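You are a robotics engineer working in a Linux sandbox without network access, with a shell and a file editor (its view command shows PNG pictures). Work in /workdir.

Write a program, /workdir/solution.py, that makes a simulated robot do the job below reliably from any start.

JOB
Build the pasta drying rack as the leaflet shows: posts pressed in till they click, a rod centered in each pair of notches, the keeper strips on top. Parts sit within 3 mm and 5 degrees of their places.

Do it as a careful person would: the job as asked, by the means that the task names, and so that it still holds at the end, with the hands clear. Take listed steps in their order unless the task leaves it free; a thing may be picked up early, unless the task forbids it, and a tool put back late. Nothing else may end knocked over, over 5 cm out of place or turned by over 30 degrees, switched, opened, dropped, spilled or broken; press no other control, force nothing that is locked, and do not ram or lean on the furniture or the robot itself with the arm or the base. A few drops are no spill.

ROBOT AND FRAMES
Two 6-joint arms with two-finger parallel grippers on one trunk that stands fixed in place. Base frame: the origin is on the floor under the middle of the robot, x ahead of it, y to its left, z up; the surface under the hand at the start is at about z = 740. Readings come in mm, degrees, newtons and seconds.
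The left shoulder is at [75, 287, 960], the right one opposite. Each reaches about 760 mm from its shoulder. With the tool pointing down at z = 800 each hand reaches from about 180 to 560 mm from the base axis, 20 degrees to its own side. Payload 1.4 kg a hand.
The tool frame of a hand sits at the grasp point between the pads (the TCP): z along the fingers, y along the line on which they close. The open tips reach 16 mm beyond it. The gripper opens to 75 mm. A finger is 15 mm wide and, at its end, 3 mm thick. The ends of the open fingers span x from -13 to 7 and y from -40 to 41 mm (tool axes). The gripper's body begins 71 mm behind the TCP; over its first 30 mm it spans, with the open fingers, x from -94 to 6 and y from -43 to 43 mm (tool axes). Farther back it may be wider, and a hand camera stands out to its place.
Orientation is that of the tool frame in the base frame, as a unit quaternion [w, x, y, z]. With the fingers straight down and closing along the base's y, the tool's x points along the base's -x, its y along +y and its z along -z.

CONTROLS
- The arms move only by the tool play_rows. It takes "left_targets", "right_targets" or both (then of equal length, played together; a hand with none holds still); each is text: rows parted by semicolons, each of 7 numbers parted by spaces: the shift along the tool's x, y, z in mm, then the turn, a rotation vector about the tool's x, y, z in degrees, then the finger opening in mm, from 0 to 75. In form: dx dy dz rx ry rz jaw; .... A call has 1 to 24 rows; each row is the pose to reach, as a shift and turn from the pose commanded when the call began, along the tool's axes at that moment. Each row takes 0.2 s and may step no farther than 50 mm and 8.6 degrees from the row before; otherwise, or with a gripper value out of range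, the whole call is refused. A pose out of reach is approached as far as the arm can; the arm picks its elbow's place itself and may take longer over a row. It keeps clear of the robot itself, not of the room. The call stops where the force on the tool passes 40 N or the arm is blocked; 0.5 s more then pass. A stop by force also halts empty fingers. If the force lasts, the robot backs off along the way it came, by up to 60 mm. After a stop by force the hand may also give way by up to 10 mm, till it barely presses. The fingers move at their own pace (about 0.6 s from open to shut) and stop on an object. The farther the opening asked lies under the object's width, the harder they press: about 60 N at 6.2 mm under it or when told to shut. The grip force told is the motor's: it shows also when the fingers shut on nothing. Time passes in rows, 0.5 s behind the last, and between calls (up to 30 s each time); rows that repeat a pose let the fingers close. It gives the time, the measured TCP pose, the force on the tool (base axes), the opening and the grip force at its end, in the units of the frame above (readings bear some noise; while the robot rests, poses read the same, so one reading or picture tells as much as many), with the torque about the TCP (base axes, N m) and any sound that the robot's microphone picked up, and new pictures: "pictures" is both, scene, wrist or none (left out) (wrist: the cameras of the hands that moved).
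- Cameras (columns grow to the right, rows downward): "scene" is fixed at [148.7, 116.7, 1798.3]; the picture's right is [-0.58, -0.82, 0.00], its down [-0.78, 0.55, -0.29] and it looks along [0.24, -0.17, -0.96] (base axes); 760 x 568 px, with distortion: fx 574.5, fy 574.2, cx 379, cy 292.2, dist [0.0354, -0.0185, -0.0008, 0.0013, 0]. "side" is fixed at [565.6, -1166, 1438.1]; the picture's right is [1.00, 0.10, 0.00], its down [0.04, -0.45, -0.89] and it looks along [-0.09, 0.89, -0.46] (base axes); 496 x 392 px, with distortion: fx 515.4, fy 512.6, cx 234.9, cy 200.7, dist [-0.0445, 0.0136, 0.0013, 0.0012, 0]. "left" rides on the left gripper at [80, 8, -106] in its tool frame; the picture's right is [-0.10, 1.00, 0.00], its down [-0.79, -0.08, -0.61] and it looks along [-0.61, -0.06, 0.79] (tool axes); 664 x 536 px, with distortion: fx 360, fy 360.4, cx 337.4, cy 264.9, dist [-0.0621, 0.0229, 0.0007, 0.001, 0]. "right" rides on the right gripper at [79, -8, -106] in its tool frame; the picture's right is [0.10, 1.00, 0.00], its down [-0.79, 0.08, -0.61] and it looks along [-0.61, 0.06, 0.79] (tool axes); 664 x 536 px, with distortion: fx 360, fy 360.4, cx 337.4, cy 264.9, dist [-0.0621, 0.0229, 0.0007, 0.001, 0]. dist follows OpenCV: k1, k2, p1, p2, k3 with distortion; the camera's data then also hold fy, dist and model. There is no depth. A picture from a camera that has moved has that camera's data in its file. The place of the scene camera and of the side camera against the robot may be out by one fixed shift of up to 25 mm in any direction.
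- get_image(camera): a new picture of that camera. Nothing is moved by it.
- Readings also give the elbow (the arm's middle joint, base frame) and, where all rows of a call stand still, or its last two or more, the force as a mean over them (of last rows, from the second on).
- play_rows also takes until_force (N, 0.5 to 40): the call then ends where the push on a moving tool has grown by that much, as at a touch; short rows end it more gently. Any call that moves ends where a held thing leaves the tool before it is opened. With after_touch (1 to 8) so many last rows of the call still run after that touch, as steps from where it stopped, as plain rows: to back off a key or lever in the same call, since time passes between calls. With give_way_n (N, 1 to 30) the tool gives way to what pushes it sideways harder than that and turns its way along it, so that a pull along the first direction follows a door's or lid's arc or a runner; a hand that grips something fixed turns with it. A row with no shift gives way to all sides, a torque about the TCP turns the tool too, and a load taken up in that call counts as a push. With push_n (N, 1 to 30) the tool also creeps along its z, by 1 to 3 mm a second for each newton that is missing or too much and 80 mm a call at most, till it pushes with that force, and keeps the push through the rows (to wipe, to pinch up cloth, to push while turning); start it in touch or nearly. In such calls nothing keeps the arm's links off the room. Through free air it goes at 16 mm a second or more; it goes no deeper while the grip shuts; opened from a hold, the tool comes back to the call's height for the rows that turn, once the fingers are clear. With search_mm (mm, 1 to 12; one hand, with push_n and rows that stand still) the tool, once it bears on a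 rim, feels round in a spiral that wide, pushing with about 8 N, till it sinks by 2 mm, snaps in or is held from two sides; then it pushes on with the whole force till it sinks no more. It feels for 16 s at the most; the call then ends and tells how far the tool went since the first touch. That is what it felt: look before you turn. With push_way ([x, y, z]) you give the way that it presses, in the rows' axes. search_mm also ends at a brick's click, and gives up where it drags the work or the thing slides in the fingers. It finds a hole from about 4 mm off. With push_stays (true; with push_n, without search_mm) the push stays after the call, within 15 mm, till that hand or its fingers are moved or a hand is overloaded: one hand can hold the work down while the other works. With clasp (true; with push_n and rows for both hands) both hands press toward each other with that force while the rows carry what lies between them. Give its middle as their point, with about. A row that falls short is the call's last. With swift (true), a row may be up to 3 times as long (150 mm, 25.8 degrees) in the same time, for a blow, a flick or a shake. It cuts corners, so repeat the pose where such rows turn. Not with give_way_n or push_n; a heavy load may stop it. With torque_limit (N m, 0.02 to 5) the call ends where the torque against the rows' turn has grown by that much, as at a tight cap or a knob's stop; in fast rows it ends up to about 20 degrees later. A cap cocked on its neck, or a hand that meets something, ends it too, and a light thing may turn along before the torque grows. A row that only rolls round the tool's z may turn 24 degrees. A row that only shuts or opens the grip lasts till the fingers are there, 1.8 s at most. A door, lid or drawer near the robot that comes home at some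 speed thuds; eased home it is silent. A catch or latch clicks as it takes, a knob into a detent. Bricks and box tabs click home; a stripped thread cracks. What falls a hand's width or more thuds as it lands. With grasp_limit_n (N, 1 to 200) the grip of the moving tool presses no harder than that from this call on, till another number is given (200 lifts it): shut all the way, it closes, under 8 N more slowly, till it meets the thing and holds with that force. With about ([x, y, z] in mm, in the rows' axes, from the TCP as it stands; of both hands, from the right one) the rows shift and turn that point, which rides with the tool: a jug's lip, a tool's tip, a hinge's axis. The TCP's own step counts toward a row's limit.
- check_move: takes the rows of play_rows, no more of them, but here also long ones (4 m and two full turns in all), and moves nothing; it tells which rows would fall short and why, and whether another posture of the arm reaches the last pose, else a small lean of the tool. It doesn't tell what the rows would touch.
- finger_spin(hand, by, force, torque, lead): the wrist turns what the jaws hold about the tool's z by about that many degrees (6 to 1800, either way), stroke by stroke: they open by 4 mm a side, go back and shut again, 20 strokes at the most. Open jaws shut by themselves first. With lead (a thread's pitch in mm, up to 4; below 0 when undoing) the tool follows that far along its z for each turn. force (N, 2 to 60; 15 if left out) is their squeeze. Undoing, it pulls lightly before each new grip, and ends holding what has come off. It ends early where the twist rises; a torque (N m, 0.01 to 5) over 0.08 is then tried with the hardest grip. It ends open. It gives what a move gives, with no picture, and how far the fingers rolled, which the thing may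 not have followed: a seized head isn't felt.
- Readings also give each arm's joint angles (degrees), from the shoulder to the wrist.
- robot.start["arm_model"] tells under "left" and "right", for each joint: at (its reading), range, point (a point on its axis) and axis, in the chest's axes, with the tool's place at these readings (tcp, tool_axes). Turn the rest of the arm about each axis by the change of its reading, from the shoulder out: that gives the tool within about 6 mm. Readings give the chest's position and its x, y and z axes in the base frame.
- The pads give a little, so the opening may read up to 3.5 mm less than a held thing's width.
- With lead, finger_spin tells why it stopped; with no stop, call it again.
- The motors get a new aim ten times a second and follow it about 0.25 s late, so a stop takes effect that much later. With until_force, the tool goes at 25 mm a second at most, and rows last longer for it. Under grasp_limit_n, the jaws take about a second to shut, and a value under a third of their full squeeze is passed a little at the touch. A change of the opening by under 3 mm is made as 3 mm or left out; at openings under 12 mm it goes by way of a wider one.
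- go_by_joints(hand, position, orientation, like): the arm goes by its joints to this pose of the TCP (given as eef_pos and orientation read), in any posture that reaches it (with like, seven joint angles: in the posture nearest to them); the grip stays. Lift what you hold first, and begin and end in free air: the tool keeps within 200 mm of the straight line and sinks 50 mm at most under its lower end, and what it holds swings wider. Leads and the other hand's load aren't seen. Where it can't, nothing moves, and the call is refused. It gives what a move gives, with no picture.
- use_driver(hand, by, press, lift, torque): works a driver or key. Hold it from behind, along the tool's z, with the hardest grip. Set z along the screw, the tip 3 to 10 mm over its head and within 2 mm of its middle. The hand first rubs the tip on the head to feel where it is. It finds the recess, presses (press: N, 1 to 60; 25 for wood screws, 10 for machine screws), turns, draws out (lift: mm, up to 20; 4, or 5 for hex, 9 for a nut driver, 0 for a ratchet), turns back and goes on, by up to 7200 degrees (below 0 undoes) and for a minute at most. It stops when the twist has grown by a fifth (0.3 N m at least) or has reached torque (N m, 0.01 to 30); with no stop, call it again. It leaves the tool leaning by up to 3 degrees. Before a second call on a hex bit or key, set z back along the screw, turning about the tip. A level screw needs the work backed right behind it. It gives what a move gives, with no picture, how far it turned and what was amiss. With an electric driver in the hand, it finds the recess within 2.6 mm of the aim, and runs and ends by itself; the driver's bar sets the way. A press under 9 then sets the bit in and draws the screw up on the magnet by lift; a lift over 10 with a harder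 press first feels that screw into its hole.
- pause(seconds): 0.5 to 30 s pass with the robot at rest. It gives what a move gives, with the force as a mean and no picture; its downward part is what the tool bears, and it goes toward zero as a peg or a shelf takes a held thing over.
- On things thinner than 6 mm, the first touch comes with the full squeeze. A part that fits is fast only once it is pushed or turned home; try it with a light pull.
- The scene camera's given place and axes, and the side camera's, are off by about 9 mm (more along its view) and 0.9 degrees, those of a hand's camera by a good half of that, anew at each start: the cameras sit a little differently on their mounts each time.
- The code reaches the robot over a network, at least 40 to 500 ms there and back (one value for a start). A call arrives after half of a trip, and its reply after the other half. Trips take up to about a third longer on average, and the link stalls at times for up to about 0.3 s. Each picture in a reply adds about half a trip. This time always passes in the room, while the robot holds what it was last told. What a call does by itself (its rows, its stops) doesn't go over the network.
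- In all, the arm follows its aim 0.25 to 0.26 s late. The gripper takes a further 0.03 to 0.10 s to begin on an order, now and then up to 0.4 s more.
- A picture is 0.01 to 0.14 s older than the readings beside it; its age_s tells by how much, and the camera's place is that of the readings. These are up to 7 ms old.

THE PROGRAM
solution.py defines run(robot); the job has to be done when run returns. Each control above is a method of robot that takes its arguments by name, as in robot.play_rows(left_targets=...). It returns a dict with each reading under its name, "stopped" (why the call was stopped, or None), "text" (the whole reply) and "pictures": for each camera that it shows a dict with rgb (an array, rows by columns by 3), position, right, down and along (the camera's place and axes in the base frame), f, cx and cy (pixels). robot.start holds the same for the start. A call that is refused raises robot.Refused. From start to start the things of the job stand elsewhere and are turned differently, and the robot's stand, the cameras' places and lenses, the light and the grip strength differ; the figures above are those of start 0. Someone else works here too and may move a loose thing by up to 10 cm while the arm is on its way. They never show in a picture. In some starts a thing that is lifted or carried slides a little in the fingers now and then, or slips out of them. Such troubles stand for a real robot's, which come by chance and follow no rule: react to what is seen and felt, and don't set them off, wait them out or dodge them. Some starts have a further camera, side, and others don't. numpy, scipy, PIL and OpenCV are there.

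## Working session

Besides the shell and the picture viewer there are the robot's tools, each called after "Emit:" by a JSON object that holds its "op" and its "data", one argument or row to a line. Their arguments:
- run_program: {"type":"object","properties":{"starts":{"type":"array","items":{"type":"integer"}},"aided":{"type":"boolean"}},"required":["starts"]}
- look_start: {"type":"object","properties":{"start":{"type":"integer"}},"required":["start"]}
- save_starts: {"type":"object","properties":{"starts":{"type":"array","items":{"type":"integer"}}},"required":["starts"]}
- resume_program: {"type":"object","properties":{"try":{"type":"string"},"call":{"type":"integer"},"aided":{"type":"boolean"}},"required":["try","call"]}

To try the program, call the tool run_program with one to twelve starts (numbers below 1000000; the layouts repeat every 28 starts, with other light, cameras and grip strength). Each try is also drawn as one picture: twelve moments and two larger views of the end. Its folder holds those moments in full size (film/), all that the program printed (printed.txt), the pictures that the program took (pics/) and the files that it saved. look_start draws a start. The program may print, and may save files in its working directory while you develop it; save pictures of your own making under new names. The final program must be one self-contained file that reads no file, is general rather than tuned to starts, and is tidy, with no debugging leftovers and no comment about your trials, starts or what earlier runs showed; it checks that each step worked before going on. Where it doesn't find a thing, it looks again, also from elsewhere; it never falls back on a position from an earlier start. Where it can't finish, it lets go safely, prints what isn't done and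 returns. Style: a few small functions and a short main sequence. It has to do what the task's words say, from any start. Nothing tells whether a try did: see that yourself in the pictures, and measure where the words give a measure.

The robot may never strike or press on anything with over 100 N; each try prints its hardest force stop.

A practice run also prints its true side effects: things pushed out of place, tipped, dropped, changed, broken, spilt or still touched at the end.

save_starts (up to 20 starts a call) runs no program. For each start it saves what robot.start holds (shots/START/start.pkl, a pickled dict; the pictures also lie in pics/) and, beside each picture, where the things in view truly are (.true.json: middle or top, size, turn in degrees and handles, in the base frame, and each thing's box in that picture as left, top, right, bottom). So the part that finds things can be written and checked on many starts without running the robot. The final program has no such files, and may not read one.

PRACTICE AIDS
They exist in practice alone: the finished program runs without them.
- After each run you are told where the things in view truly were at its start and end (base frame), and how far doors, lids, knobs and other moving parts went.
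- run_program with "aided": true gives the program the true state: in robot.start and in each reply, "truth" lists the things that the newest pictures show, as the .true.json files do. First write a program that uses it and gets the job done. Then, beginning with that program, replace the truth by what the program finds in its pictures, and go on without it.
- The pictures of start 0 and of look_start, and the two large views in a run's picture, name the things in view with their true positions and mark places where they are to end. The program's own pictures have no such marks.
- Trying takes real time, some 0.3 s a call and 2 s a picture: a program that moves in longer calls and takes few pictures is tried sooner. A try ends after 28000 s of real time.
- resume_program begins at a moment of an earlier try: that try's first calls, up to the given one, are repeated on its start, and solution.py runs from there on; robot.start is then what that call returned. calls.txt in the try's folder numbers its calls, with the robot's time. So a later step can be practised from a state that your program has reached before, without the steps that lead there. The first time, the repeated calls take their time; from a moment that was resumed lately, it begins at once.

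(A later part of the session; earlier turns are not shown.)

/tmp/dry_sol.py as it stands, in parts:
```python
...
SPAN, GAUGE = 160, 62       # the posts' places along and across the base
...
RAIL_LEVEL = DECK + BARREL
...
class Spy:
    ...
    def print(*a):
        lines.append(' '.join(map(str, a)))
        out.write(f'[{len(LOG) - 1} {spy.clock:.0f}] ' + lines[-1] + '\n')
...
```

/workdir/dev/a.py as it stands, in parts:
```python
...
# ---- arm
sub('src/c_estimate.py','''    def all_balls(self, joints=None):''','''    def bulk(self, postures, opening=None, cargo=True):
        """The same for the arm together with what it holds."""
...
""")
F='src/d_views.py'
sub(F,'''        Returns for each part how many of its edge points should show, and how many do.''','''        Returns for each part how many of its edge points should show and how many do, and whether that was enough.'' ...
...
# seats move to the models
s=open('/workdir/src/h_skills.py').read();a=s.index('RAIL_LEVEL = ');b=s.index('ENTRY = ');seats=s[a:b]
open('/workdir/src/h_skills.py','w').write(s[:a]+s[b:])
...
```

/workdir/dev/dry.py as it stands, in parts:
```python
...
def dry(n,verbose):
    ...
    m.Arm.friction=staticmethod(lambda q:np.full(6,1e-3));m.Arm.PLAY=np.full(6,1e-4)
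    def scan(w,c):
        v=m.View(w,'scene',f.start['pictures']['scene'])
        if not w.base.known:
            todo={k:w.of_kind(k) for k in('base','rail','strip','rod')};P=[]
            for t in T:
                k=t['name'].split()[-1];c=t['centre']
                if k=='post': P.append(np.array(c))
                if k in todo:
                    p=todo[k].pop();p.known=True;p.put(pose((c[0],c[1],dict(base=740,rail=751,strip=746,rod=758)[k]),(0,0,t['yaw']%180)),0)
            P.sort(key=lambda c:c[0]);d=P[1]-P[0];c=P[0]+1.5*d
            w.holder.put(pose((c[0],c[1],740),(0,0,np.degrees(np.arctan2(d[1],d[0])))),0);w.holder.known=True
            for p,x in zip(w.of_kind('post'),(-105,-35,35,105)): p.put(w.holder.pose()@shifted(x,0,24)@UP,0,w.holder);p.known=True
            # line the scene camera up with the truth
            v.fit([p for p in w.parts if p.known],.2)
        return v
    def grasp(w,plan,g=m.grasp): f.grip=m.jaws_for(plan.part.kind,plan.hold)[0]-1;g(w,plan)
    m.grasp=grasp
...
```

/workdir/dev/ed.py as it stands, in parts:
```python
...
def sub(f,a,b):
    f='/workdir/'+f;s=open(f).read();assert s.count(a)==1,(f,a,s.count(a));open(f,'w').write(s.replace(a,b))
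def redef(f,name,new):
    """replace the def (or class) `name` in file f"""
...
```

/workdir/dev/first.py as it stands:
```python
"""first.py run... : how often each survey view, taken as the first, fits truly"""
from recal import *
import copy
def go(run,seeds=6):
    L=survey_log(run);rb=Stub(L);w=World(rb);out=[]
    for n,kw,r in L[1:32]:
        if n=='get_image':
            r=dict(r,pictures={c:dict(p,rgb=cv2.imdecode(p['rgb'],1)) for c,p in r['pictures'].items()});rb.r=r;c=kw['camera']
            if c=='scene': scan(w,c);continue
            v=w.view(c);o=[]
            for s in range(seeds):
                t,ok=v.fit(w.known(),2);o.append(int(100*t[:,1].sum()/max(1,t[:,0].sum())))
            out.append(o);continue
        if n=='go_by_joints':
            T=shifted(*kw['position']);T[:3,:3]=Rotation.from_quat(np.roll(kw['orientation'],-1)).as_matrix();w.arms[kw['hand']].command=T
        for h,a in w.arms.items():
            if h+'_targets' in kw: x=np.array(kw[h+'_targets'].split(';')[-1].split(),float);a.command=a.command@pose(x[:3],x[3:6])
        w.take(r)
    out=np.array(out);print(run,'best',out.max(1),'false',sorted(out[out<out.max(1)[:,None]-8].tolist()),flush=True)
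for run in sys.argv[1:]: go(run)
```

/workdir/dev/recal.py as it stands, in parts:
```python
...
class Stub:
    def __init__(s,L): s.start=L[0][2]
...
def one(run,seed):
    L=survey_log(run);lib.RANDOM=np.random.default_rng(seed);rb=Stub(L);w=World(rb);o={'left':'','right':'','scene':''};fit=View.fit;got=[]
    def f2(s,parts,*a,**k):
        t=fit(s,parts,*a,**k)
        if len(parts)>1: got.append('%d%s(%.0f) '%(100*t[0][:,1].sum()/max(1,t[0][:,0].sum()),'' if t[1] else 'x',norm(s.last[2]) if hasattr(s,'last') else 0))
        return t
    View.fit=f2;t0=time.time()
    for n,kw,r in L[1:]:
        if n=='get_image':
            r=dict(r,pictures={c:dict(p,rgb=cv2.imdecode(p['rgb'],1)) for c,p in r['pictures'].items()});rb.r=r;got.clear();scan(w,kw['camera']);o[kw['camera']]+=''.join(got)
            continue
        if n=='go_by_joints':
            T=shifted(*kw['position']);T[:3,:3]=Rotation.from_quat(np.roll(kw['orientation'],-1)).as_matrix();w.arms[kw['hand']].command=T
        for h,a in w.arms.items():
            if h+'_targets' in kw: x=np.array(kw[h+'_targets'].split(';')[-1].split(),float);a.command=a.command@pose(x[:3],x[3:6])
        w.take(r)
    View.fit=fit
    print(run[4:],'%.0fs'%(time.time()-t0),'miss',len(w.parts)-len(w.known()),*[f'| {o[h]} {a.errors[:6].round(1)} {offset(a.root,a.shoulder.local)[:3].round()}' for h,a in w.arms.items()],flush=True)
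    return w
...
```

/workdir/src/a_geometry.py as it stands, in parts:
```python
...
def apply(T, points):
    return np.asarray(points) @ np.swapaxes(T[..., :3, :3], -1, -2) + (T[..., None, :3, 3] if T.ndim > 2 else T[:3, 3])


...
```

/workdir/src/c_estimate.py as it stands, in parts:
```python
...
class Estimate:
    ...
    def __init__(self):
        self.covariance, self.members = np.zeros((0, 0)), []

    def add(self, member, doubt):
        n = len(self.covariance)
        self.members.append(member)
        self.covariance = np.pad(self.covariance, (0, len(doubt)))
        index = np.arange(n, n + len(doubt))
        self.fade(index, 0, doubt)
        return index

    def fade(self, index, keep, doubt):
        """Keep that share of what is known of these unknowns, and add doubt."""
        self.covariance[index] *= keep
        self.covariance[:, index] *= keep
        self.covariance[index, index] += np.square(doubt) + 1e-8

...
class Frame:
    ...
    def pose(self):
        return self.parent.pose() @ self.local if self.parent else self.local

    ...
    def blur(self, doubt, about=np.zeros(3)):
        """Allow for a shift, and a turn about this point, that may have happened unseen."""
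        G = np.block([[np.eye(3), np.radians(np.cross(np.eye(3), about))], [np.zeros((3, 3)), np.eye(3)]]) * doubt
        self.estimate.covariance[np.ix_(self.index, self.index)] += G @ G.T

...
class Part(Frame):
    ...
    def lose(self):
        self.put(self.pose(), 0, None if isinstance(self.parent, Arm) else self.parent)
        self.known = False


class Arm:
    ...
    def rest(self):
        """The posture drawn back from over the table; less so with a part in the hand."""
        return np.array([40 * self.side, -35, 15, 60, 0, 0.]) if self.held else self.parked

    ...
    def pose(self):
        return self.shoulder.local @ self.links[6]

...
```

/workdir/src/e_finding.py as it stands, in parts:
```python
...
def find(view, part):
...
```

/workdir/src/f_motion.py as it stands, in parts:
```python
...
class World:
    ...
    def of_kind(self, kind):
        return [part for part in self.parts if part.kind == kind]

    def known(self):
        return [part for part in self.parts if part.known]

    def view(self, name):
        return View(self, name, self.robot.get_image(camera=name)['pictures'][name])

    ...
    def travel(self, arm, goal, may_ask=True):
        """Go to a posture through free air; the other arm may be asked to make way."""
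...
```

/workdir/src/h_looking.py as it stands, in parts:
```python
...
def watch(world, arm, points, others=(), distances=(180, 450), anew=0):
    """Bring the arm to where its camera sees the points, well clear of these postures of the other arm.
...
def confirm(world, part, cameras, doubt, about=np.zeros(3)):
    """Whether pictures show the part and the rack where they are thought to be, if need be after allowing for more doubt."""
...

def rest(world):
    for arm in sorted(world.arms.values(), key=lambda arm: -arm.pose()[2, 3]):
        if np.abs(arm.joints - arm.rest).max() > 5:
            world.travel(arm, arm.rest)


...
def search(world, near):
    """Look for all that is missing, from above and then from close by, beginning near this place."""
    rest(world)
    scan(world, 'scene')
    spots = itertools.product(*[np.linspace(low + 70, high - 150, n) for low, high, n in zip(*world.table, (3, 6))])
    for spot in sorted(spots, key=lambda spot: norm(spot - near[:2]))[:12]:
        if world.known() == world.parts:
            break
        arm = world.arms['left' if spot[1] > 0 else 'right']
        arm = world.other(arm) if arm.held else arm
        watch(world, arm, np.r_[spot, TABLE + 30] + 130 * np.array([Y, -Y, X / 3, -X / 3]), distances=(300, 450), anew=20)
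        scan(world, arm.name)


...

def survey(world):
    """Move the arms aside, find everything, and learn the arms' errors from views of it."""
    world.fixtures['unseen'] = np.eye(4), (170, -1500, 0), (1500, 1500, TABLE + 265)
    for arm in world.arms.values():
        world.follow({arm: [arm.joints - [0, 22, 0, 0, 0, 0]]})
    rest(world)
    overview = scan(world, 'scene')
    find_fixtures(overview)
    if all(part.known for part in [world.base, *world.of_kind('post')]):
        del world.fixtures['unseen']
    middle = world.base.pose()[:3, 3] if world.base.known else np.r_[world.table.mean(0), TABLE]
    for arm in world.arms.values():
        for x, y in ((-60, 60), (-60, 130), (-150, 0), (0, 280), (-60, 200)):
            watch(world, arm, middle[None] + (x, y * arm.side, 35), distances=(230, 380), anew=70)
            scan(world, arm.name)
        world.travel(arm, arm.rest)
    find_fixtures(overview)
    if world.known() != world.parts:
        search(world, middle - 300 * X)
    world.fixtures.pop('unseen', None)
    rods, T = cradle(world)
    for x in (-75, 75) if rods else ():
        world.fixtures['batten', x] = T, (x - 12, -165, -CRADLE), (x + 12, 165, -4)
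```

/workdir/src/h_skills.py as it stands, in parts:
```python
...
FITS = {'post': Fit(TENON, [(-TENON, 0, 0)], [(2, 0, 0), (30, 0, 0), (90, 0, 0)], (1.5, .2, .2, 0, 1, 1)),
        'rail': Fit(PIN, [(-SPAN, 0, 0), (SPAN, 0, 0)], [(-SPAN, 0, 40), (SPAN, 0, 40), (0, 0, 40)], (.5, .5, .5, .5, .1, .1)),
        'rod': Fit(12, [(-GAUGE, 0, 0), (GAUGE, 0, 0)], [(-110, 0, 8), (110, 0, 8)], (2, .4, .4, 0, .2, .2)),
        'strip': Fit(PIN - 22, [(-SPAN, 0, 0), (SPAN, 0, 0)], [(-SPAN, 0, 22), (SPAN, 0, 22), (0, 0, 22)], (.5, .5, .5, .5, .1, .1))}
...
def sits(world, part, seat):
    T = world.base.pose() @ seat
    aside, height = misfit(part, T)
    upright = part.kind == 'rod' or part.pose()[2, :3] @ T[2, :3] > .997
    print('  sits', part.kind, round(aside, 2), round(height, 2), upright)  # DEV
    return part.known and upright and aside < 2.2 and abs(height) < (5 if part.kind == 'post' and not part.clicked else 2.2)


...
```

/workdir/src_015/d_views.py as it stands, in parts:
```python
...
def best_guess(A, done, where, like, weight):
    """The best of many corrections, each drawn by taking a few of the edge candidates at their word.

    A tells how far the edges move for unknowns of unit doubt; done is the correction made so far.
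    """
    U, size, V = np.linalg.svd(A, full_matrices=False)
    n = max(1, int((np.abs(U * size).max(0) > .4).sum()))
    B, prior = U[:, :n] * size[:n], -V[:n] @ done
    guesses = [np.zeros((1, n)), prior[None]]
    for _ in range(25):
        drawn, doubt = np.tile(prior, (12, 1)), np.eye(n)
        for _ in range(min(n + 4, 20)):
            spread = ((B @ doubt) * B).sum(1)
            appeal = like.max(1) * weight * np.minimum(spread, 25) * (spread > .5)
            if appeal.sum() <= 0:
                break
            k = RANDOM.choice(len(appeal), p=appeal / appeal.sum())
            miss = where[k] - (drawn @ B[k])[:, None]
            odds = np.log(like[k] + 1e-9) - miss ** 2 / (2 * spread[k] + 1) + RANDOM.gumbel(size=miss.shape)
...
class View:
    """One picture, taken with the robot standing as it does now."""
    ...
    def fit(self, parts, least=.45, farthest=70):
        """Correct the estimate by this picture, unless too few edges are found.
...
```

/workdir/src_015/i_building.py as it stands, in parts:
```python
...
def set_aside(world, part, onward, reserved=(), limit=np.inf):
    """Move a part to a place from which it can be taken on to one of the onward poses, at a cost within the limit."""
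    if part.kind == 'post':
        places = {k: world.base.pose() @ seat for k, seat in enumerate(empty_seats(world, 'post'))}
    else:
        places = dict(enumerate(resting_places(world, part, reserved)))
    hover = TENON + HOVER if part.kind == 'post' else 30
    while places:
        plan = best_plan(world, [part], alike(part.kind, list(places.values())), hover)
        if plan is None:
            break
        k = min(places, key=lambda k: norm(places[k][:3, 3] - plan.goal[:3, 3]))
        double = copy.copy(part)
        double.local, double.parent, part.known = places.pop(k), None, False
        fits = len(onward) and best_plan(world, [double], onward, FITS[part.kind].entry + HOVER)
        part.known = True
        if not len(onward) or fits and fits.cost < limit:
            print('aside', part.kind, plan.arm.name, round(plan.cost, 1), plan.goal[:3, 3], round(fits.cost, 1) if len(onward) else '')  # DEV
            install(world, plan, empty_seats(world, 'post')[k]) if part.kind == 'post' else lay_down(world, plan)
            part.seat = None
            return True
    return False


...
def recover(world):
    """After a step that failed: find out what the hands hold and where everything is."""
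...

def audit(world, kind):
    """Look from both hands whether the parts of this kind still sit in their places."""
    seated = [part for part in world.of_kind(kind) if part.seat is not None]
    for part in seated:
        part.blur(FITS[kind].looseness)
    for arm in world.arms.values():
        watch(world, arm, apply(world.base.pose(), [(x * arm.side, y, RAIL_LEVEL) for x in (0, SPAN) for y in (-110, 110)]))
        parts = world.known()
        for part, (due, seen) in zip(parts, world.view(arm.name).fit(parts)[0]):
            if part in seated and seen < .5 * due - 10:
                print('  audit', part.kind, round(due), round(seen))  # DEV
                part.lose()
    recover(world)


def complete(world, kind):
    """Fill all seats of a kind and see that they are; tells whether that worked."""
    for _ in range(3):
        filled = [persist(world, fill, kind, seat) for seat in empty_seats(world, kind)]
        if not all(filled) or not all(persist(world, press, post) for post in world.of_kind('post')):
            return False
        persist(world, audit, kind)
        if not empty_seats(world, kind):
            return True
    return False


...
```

```bash
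cd /workdir/dev; export PYTHONPATH=$PYTHONPATH:/workdir/dev OMP_NUM_THREADS=1 OPENBLAS_NUM_THREADS=1; cat > /tmp/e.py <<'E'
from ed import *
f='src/c_estimate.py'
sub(f,"""        self.covariance, self.members = np.zeros((0, 0)), []
""","""        self.covariance, self.first_doubt, self.members = np.zeros((0, 0)), np.zeros(0), []
""")
sub(f,"""        self.covariance = np.pad(self.covariance, (0, len(doubt)))
        index = np.arange(n, n + len(doubt))
        self.fade(index, 0, doubt)
        return index
""","""        self.covariance, self.first_doubt = np.pad(self.covariance, (0, len(doubt))), np.r_[self.first_doubt, doubt]
        index = np.arange(n, n + len(doubt))
        self.forget(index)
        return index

    def forget(self, index):
        self.fade(index, 0, self.first_doubt[index])
""")
f='src/h_looking.py'
redef(f,'scan','''
def scan(world, view):
    """Correct the estimate by a picture, and look in it for all that is missing; tells whether the picture fitted."""
    fitted = bool(world.known()) and view.fit(world.known(), .7)[1]
    for kind in ('base', 'holder', 'post', 'rail', 'strip', 'rod'):
        all(part.known or find(view, part) for part in world.of_kind(kind))
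    return fitted
''')
sub(f,"""    rest(world)
    scan(world, 'scene')
    spots""","""    rest(world)
    scan(world, world.view('scene'))
    spots""")
sub(f,"""anew=20)
        scan(world, arm.name)""","""anew=20)
        scan(world, world.view(arm.name))""")
sub(f,"""def survey(world):""",'''def calibrate(world, arm, middle):
    """Learn an arm's errors from five views that agree. Two views that do not fit cast doubt on those before them."""
    fitted = []
    for x, y in ((-60, 60), (-60, 130), (-150, 0), (0, 280), (-60, 200)) * 3:
        watch(world, arm, middle[None] + (x, y * arm.side, 35), distances=(230, 380), anew=70)
        fitted.append(scan(world, world.view(arm.name)))
        print('  calibrate', fitted, arm.errors[:6])  # DEV
        if sum(fitted) == 5:
            break
        if fitted.count(False) == 2:
            world.estimate.forget(np.r_[arm.index, arm.shoulder.index, arm.camera.index])
            fitted = []
    world.travel(arm, arm.rest)


def survey(world):''')
sub(f,"""    overview = scan(world, 'scene')
""","""    overview = world.view('scene')
    scan(world, overview)
""")
sub(f,"""        for x, y in ((-60, 60), (-60, 130), (-150, 0), (0, 280), (-60, 200)):
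            watch(world, arm, middle[None] + (x, y * arm.side, 35), distances=(230, 380), anew=70)
            scan(world, arm.name)
        world.travel(arm, arm.rest)
""","""        calibrate(world, arm, middle)
""")
f='src/d_views.py'
sub(f,"""    for _ in range(25):
""","""    for _ in range(max(25, 4 * where.shape[1])):
""")
f='src/h_skills.py'
sub(f,"""aside < 2.2 and abs""","""aside < (2.2 if part.kind == 'rod' else 4.5) and abs""")
f='src/i_building.py'
redef(f,'audit','''
def audit(world, kind):
    """Look from both hands whether the parts of this kind still sit in their places, and closely where that is in doubt."""
    seated = [part for part in world.of_kind(kind) if part.seat is not None]
    for part in seated:
        part.blur(np.divide(FITS[kind].looseness, 2))
    for arm in world.arms.values():
        watch(world, arm, apply(world.base.pose(), [(x * arm.side, y, RAIL_LEVEL) for x in (0, SPAN) for y in (-110, 110)]))
        parts = world.known()
        for part, (due, seen) in zip(parts, world.view(arm.name).fit(parts)[0]):
            if part in seated and seen < .5 * due - 10:
                print('  audit', part.kind, round(due), round(seen))  # DEV
                part.lose()
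    for part in [part for part in seated if part.known and not sits(world, part, part.seat)]:
        part.blur(FITS[kind].looseness)
        for arm in world.arms.values():
            watch(world, arm, apply(part.pose(), FITS[kind].sights), anew=30)
            confirm(world, part, [arm.name], FITS[kind].looseness)
    recover(world)
''')
sub(f,"    for _ in range(3):\n        filled","    for _ in range(4):\n        filled")
sub('dev/dry.py',"""    def scan(w,c):
        v=m.View(w,'scene',f.start['pictures']['scene'])
""","""    def scan(w,v):
        if v.camera is w.cameras['scene']: v.__init__(w,'scene',f.start['pictures']['scene'])
""")
sub('dev/dry.py',"""        return v
    def grasp""","""        return True
    def grasp""")
sub('dev/recal.py',"scan(w,kw['camera'])","scan(w,w.view(kw['camera']))")
sub('dev/first.py',"scan(w,c)","scan(w,w.view(c))")
E
python /tmp/e.py; python first.py 015_start53 015_start52 & (./mk.sh dry; python dry.py 25); wait
```

```text
25 The rack is built. cpu 37 sim 1014 l3.6 r1.1 r5.5 r2.2 l4.9 l4.6 l1.1 l1.0 l1.0 l1.0 l1.0 l1.1 l1.2 l1.4 l1.7 l5.4 r2.8 | 2 aside []
015_start53 best [98 98 99 99 91 93 99 95 98 96] false [62, 62]
015_start52 best [92 98 95 98 98 96 96 96 97 97] false []
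```

```bash
cd /workdir; ls; ls dev src; wc -l src/*; cat dev/mk.sh
```

```text
__pycache__
dev
k0.py
pics
runs
shots
solution.py
src
src_014
src_015
start0
summ.py
dev:
a.py
aid.py
arm006.pkl
att.py
base.py
cal0.pkl
cal0.py
calls.py
det.py
dry.py
e1.py
e2.py
e3.py
e4.py
e5.py
e6.py
ed.py
errs.py
fake.py
first.py
ft.py
geo.py
keep.py
keep2.py
lay.py
leads.py
lib.py
mk.sh
mont.py
moved.py
mv.py
pl.py
recal.py
replay.py
rp.py
rwhy.py
sc.py
show.py
t.py
t2.py
vis.py
why.py
wrap.py
x1.py
x2.py

src:
a_geometry.py
b_shapes.py
c_estimate.py
d_views.py
e_finding.py
f_motion.py
g_grasps.py
h_looking.py
h_skills.py
i_building.py
z_main.py
  121 src/a_geometry.py
  169 src/b_shapes.py
  207 src/c_estimate.py
  184 src/d_views.py
  145 src/e_finding.py
  227 src/f_motion.py
  125 src/g_grasps.py
  144 src/h_looking.py
  191 src/h_skills.py
  205 src/i_building.py
   25 src/z_main.py
 1743 total
#!/bin/bash
# mk.sh exp.py : experiment build;  mk.sh : dev build of the full program;  mk.sh dry : only /tmp/dry_sol.py
cd /workdir/dev
cat ../src/[a-z]_*.py wrap.py > /tmp/dry_sol.py
if [ "$1" = dry ]; then exit; elif [ -n "$1" ]; then cat ../src/[a-y]_*.py aid.py $1 wrap.py > ../solution.py; else cp /tmp/dry_sol.py ../solution.py; fi
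python -m py_compile ../solution.py && wc -l ../solution.py
```

```bash
cd /workdir/src; cat i_building.py z_main.py
```

```text
# ---------------------------------------------------------------- making room and building

def loose(world, *kinds):
    return [part for part in world.parts if part.kind in kinds and part.known and part.seat is None]


def empty_seats(world, kind):
    return [seat for seat in SEATS[kind] if not any(part.seat is seat for part in world.parts)]


def resting_places(world, part, reserved=()):
    """Poses where a part may lie for a while: on the free table, or for a rail across the rods."""
    balls, solids = part.shape.balls(), world.solids([part, 'table']) + BODY + list(reserved)
    n = 3000
    places = np.tile(np.eye(4), (n, 1, 1))
    places[:, :3, :3] = Rotation.from_euler('z', RANDOM.uniform(0, 180, (n, 1)), degrees=True).as_matrix()
    places[:, :2, 3] = RANDOM.uniform(world.table[0], (600, world.table[1, 1]), (n, 2))
    places[:, 2, 3] = TABLE + part.shape.solids[:, 5].max()
    middles = apply(places, balls[:, :3])
    on_table = ((middles[..., :2] > world.table[0] + 25) & (middles[..., :2] < world.table[1] - 25)).all((1, 2))
    places = list(places[on_table][gaps(middles[on_table], solids).min(1) > 38][:25])
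    rods, T = cradle(world)
    if part.kind == 'rail' and len(rods) == 9:
        across = [T @ pose((x, 0, 17), 90 * Z) for x in (-70, -35, 0, 35, 70)]
        others = world.solids([part, 'table', *rods, ('batten', -75), ('batten', 75)])
        places = [T for T in across if gaps(apply(T, balls[:, :3]), others).min() > 35] + places[:5]
    return places


def set_aside(world, part, onward, reserved=(), limit=np.inf):
    """Move a part to a place from which it can be taken on to one of the onward poses, at a cost within the limit."""
    if part.kind == 'post':
        places = {k: world.base.pose() @ seat for k, seat in enumerate(empty_seats(world, 'post'))}
    else:
        places = dict(enumerate(resting_places(world, part, reserved)))
    hover = TENON + HOVER if part.kind == 'post' else 30
    while places:
        plan = best_plan(world, [part], alike(part.kind, list(places.values())), hover)
        if plan is None:
            break
        k = min(places, key=lambda k: norm(places[k][:3, 3] - plan.goal[:3, 3]))
        double = copy.copy(part)
        double.local, double.parent, part.known = places.pop(k), None, False
        fits = len(onward) and best_plan(world, [double], onward, FITS[part.kind].entry + HOVER)
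        part.known = True
        if not len(onward) or fits and fits.cost < limit:
            print('aside', part.kind, plan.arm.name, round(plan.cost, 1), plan.goal[:3, 3], round(fits.cost, 1) if len(onward) else '')  # DEV
            install(world, plan, empty_seats(world, 'post')[k]) if part.kind == 'post' else lay_down(world, plan)
            part.seat = None
            return True
    return False


def fill(world, kind, seat):
    """Put a part into this seat; where no one grasp does that well, by way of a stop in between."""
    T = world.base.pose() @ seat
    goals, parts = alike(kind, T), loose(world, kind)
    first = [part for part in parts if any(arm.held is part for arm in world.arms.values())]
    first = first or [part for part in parts if part.parent is world.base or norm(part.pose()[:3, 3] - T[:3, 3]) < 60]
    parts = first[:1] or sorted(parts, key=lambda part: part.pose()[0, 3])[:4]
    plan = best_plan(world, parts, goals, FITS[kind].entry + HOVER)
    cost = plan.cost if plan else np.inf
    if cost > 14 and any(set_aside(world, part, goals, limit=cost - 8) for part in parts):
        plan = best_plan(world, loose(world, kind), goals, FITS[kind].entry + HOVER)
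    if plan is None:
        raise Trouble(f'no way to bring a {kind} to its place')
    print('fill', kind, seat[:2, 3], plan.arm.name, round(plan.cost, 1), plan.hold[:3, 3], plan.hold[:3, 2], 't', world.robot.clock)  # DEV
    install(world, plan, seat)


def berth(world):
    """The place for the base that the hands reach well and that it can slide to, and the bars in the way."""
    now, bars_ = world.base.pose(), loose(world, 'rail', 'strip')
    corners = np.array([(180, 85, 15), (-180, 85, 15), (-180, -85, 15), (180, -85, 15)])
    outline = np.concatenate([np.linspace(a, b, 20) for a, b in zip(corners, np.roll(corners, 1, 0))])
    goals = np.array([now] + [shifted(x - now[0, 3], y, 0) @ now @ turned(0, 0, turn) for x, y, turn in
                              itertools.product(range(350, int(now[0, 3]), 15), range(-60, 61, 10), range(-15, 16, 5))])
    swept = np.array([apply(between(now, goal, 8), outline) for goal in goals])
    fixed = world.solids([world.base, *world.of_kind('post'), *bars_, 'table', 'leaflet']) + BODY
    room = {bar: gaps(swept, [solid for solid in world.solids() if np.allclose(solid[0], bar.pose())]).min(2) for bar in bars_}
    costs = (np.maximum(0, apply(goals, [(0, -GAUGE, 0)])[:, 0, 0] - 425) / 5 + np.abs(goals[:, 0, 0]) * 8
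             + np.abs(goals[:, 1, 3] - now[1, 3]) / 40 + 2 * (np.arange(len(goals)) > 0)
             + np.maximum(0, world.table[0, 0] + 10 - swept[:, -1, :, 0].min(1)) + 40 * np.exp(-gaps(swept, fixed).min((1, 2)) / 4))
    for bar, gap in room.items():
        if bar.kind == 'strip':
            costs += 8 * (gap.min(1) < 8) + 4 * np.exp(-gap[:, -1] / 25)
    k = costs.argmin()
    print('berth', now[:2, 3], goals[k, :2, 3], turn_of(now)[2], turn_of(goals[k])[2], costs[k], costs[0], world.table.ravel())  # DEV
    return (goals[k], [bar for bar in bars_ if room[bar][k].min() < (8 if bar.kind == 'strip' else 50)]) if k else (None, [])


def pull(world, goal):
    """Slide the base to the goal, with a hand low on each of its two posts."""
    posts = sorted((post for post in world.of_kind('post') if post.seat is not None), key=lambda post: -post.pose()[1, 3])
    plans = [plan_grip(world, arm, post, (50, 70, 90, 110), goal @ post.local) for arm, post in zip(world.arms.values(), posts)]
    if not all(plans):
        raise Trouble('no way to take hold of the base')
    print('pull', [(round(p.cost, 1), p.hold[:3, 3].round(), p.hold[:3, 2].round(2)) for p in plans])  # DEV
    rest(world)
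    gripping, before = [], world.base.pose()
    try:
        for plan in plans:
            grasp(world, plan)
            gripping.append(plan)
        grips = {arm: inv(before) @ arm.pose() for arm in world.arms.values()}
        steps = int(norm(offset(before, goal)[:3]) / 20) + 2
        for way in np.r_[between(before, goal, 3 * steps), [goal] * 3].reshape(-1, 3, 4, 4):
            world.follow({arm: arm.posture(way @ grip) for arm, grip in grips.items()}, 2)
            for arm, grip in grips.items():
                arm.bias += .6 * (arm.posture(way[-1] @ grip) - arm.joints)
            world.base.put(way[-1], 8 * NUDGE + [0, 0, .2, .1, .1, 0])
            print('  pulling', [(arm.pose() - way[-1] @ grip)[:3, 3] for arm, grip in grips.items()])  # DEV
    finally:
        for plan in gripping:
            plan.arm.bias = np.zeros(6)
        world.follow({arm: [arm.joints] * 2 for arm in world.arms.values()})
        for plan in gripping:
            let_go(world, plan.arm, plan.part)
    for part, cameras in ((world.base, ('scene', 'left', 'right')), *zip(posts, (['left'], ['right']))):
        if not confirm(world, part, cameras, 10 * NUDGE if part is world.base else [3, 0, 0, 0, 1, 1]):
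            part.lose()
    print('pulled', offset(goal, world.base.pose()))  # DEV


def bring_base_near(world):
    """The top of the rack is within reach only if the base stands near."""
    review(world)
    goal, in_the_way = berth(world)
    if goal is not None:
        reserved = [(T, (-180, -85, 0), (180, 85, 30), False) for T in between(world.base.pose(), goal, 3)]
        for bar in sorted(in_the_way, key=lambda bar: bar.kind):
            if not set_aside(world, bar, alike(bar.kind, goal @ SEATS[bar.kind]), reserved):
                raise Trouble(f'no place to set a {bar.kind} aside')
        pull(world, goal)


def recover(world):
    """After a step that failed: find out what the hands hold and where everything is."""
    for arm in world.arms.values():
        if arm.held and arm.width < EMPTY:
            arm.held.lose()
            arm.held = None
    if world.known() != world.parts:
        review(world)
    for part in world.parts:
        if part.seat is not None and not sits(world, part, part.seat):
            part.seat = None


def persist(world, step, *arguments, tries=6):
    """Try a step till it works; tells whether it did."""
    for attempt in range(tries):
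        try:
            if attempt or world.known() != world.parts:
                recover(world)
            step(world, *arguments)
            return True
        except (Trouble, world.robot.Refused) as trouble:
            print(f'{step.__name__}: {trouble}')
    return False


def audit(world, kind):
    """Look from both hands whether the parts of this kind still sit in their places, and closely where that is in doubt."""
    seated = [part for part in world.of_kind(kind) if part.seat is not None]
    for part in seated:
        part.blur(np.divide(FITS[kind].looseness, 2))
    for arm in world.arms.values():
        watch(world, arm, apply(world.base.pose(), [(x * arm.side, y, RAIL_LEVEL) for x in (0, SPAN) for y in (-110, 110)]))
        parts = world.known()
        for part, (due, seen) in zip(parts, world.view(arm.name).fit(parts)[0]):
            if part in seated and seen < .5 * due - 10:
                print('  audit', part.kind, round(due), round(seen))  # DEV
                part.lose()
    for part in [part for part in seated if part.known and not sits(world, part, part.seat)]:
        part.blur(FITS[kind].looseness)
        for arm in world.arms.values():
            watch(world, arm, apply(part.pose(), FITS[kind].sights), anew=30)
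            confirm(world, part, [arm.name], FITS[kind].looseness)
    recover(world)


def complete(world, kind):
    """Fill all seats of a kind and see that they are; tells whether that worked."""
    for _ in range(4):
        filled = [persist(world, fill, kind, seat) for seat in empty_seats(world, kind)]
        if not all(filled) or not all(persist(world, press, post) for post in world.of_kind('post')):
            return False
        persist(world, audit, kind)
        if not empty_seats(world, kind):
            return True
    return False


def withdraw(world):
    """Put down whatever the hands hold, and move them clear."""
    for arm in world.arms.values():
        if arm.held and not set_aside(world, arm.held, []):
            balls = arm.held.shape.balls()
            world.glide(arm, shifted(0, 0, TABLE - (apply(arm.held.pose(), balls[:, :3])[:, 2] - balls[:, 3]).min()) @ arm.pose(), 40)
            arm.held.put(arm.held.pose(), 5)
            let_go(world, arm, arm.held)
    rest(world)


def build(world):
    """The leaflet's steps in their order, as far as they work."""
    for seat in SEATS['post'][:2]:
        if not persist(world, fill, 'post', seat):
            return
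    for post in world.of_kind('post'):
        if post.seat is not None:
            persist(world, press, post, tries=1)
    persist(world, bring_base_near)
    all(complete(world, kind) for kind in SEATS)


def run(robot):
    world = World(robot)
    try:
        survey(world)
        build(world)
    except (Trouble, robot.Refused) as trouble:
        print(trouble)
    persist(world, withdraw)
    undone = [f'{len(empty_seats(world, kind))} {kind}s to place' for kind in SEATS if empty_seats(world, kind)]
    undone += ['posts to press in'] * (not all(post.clicked for post in world.of_kind('post')))
    print('Not done: ' + ', '.join(undone) if undone else 'The rack is built.')
```

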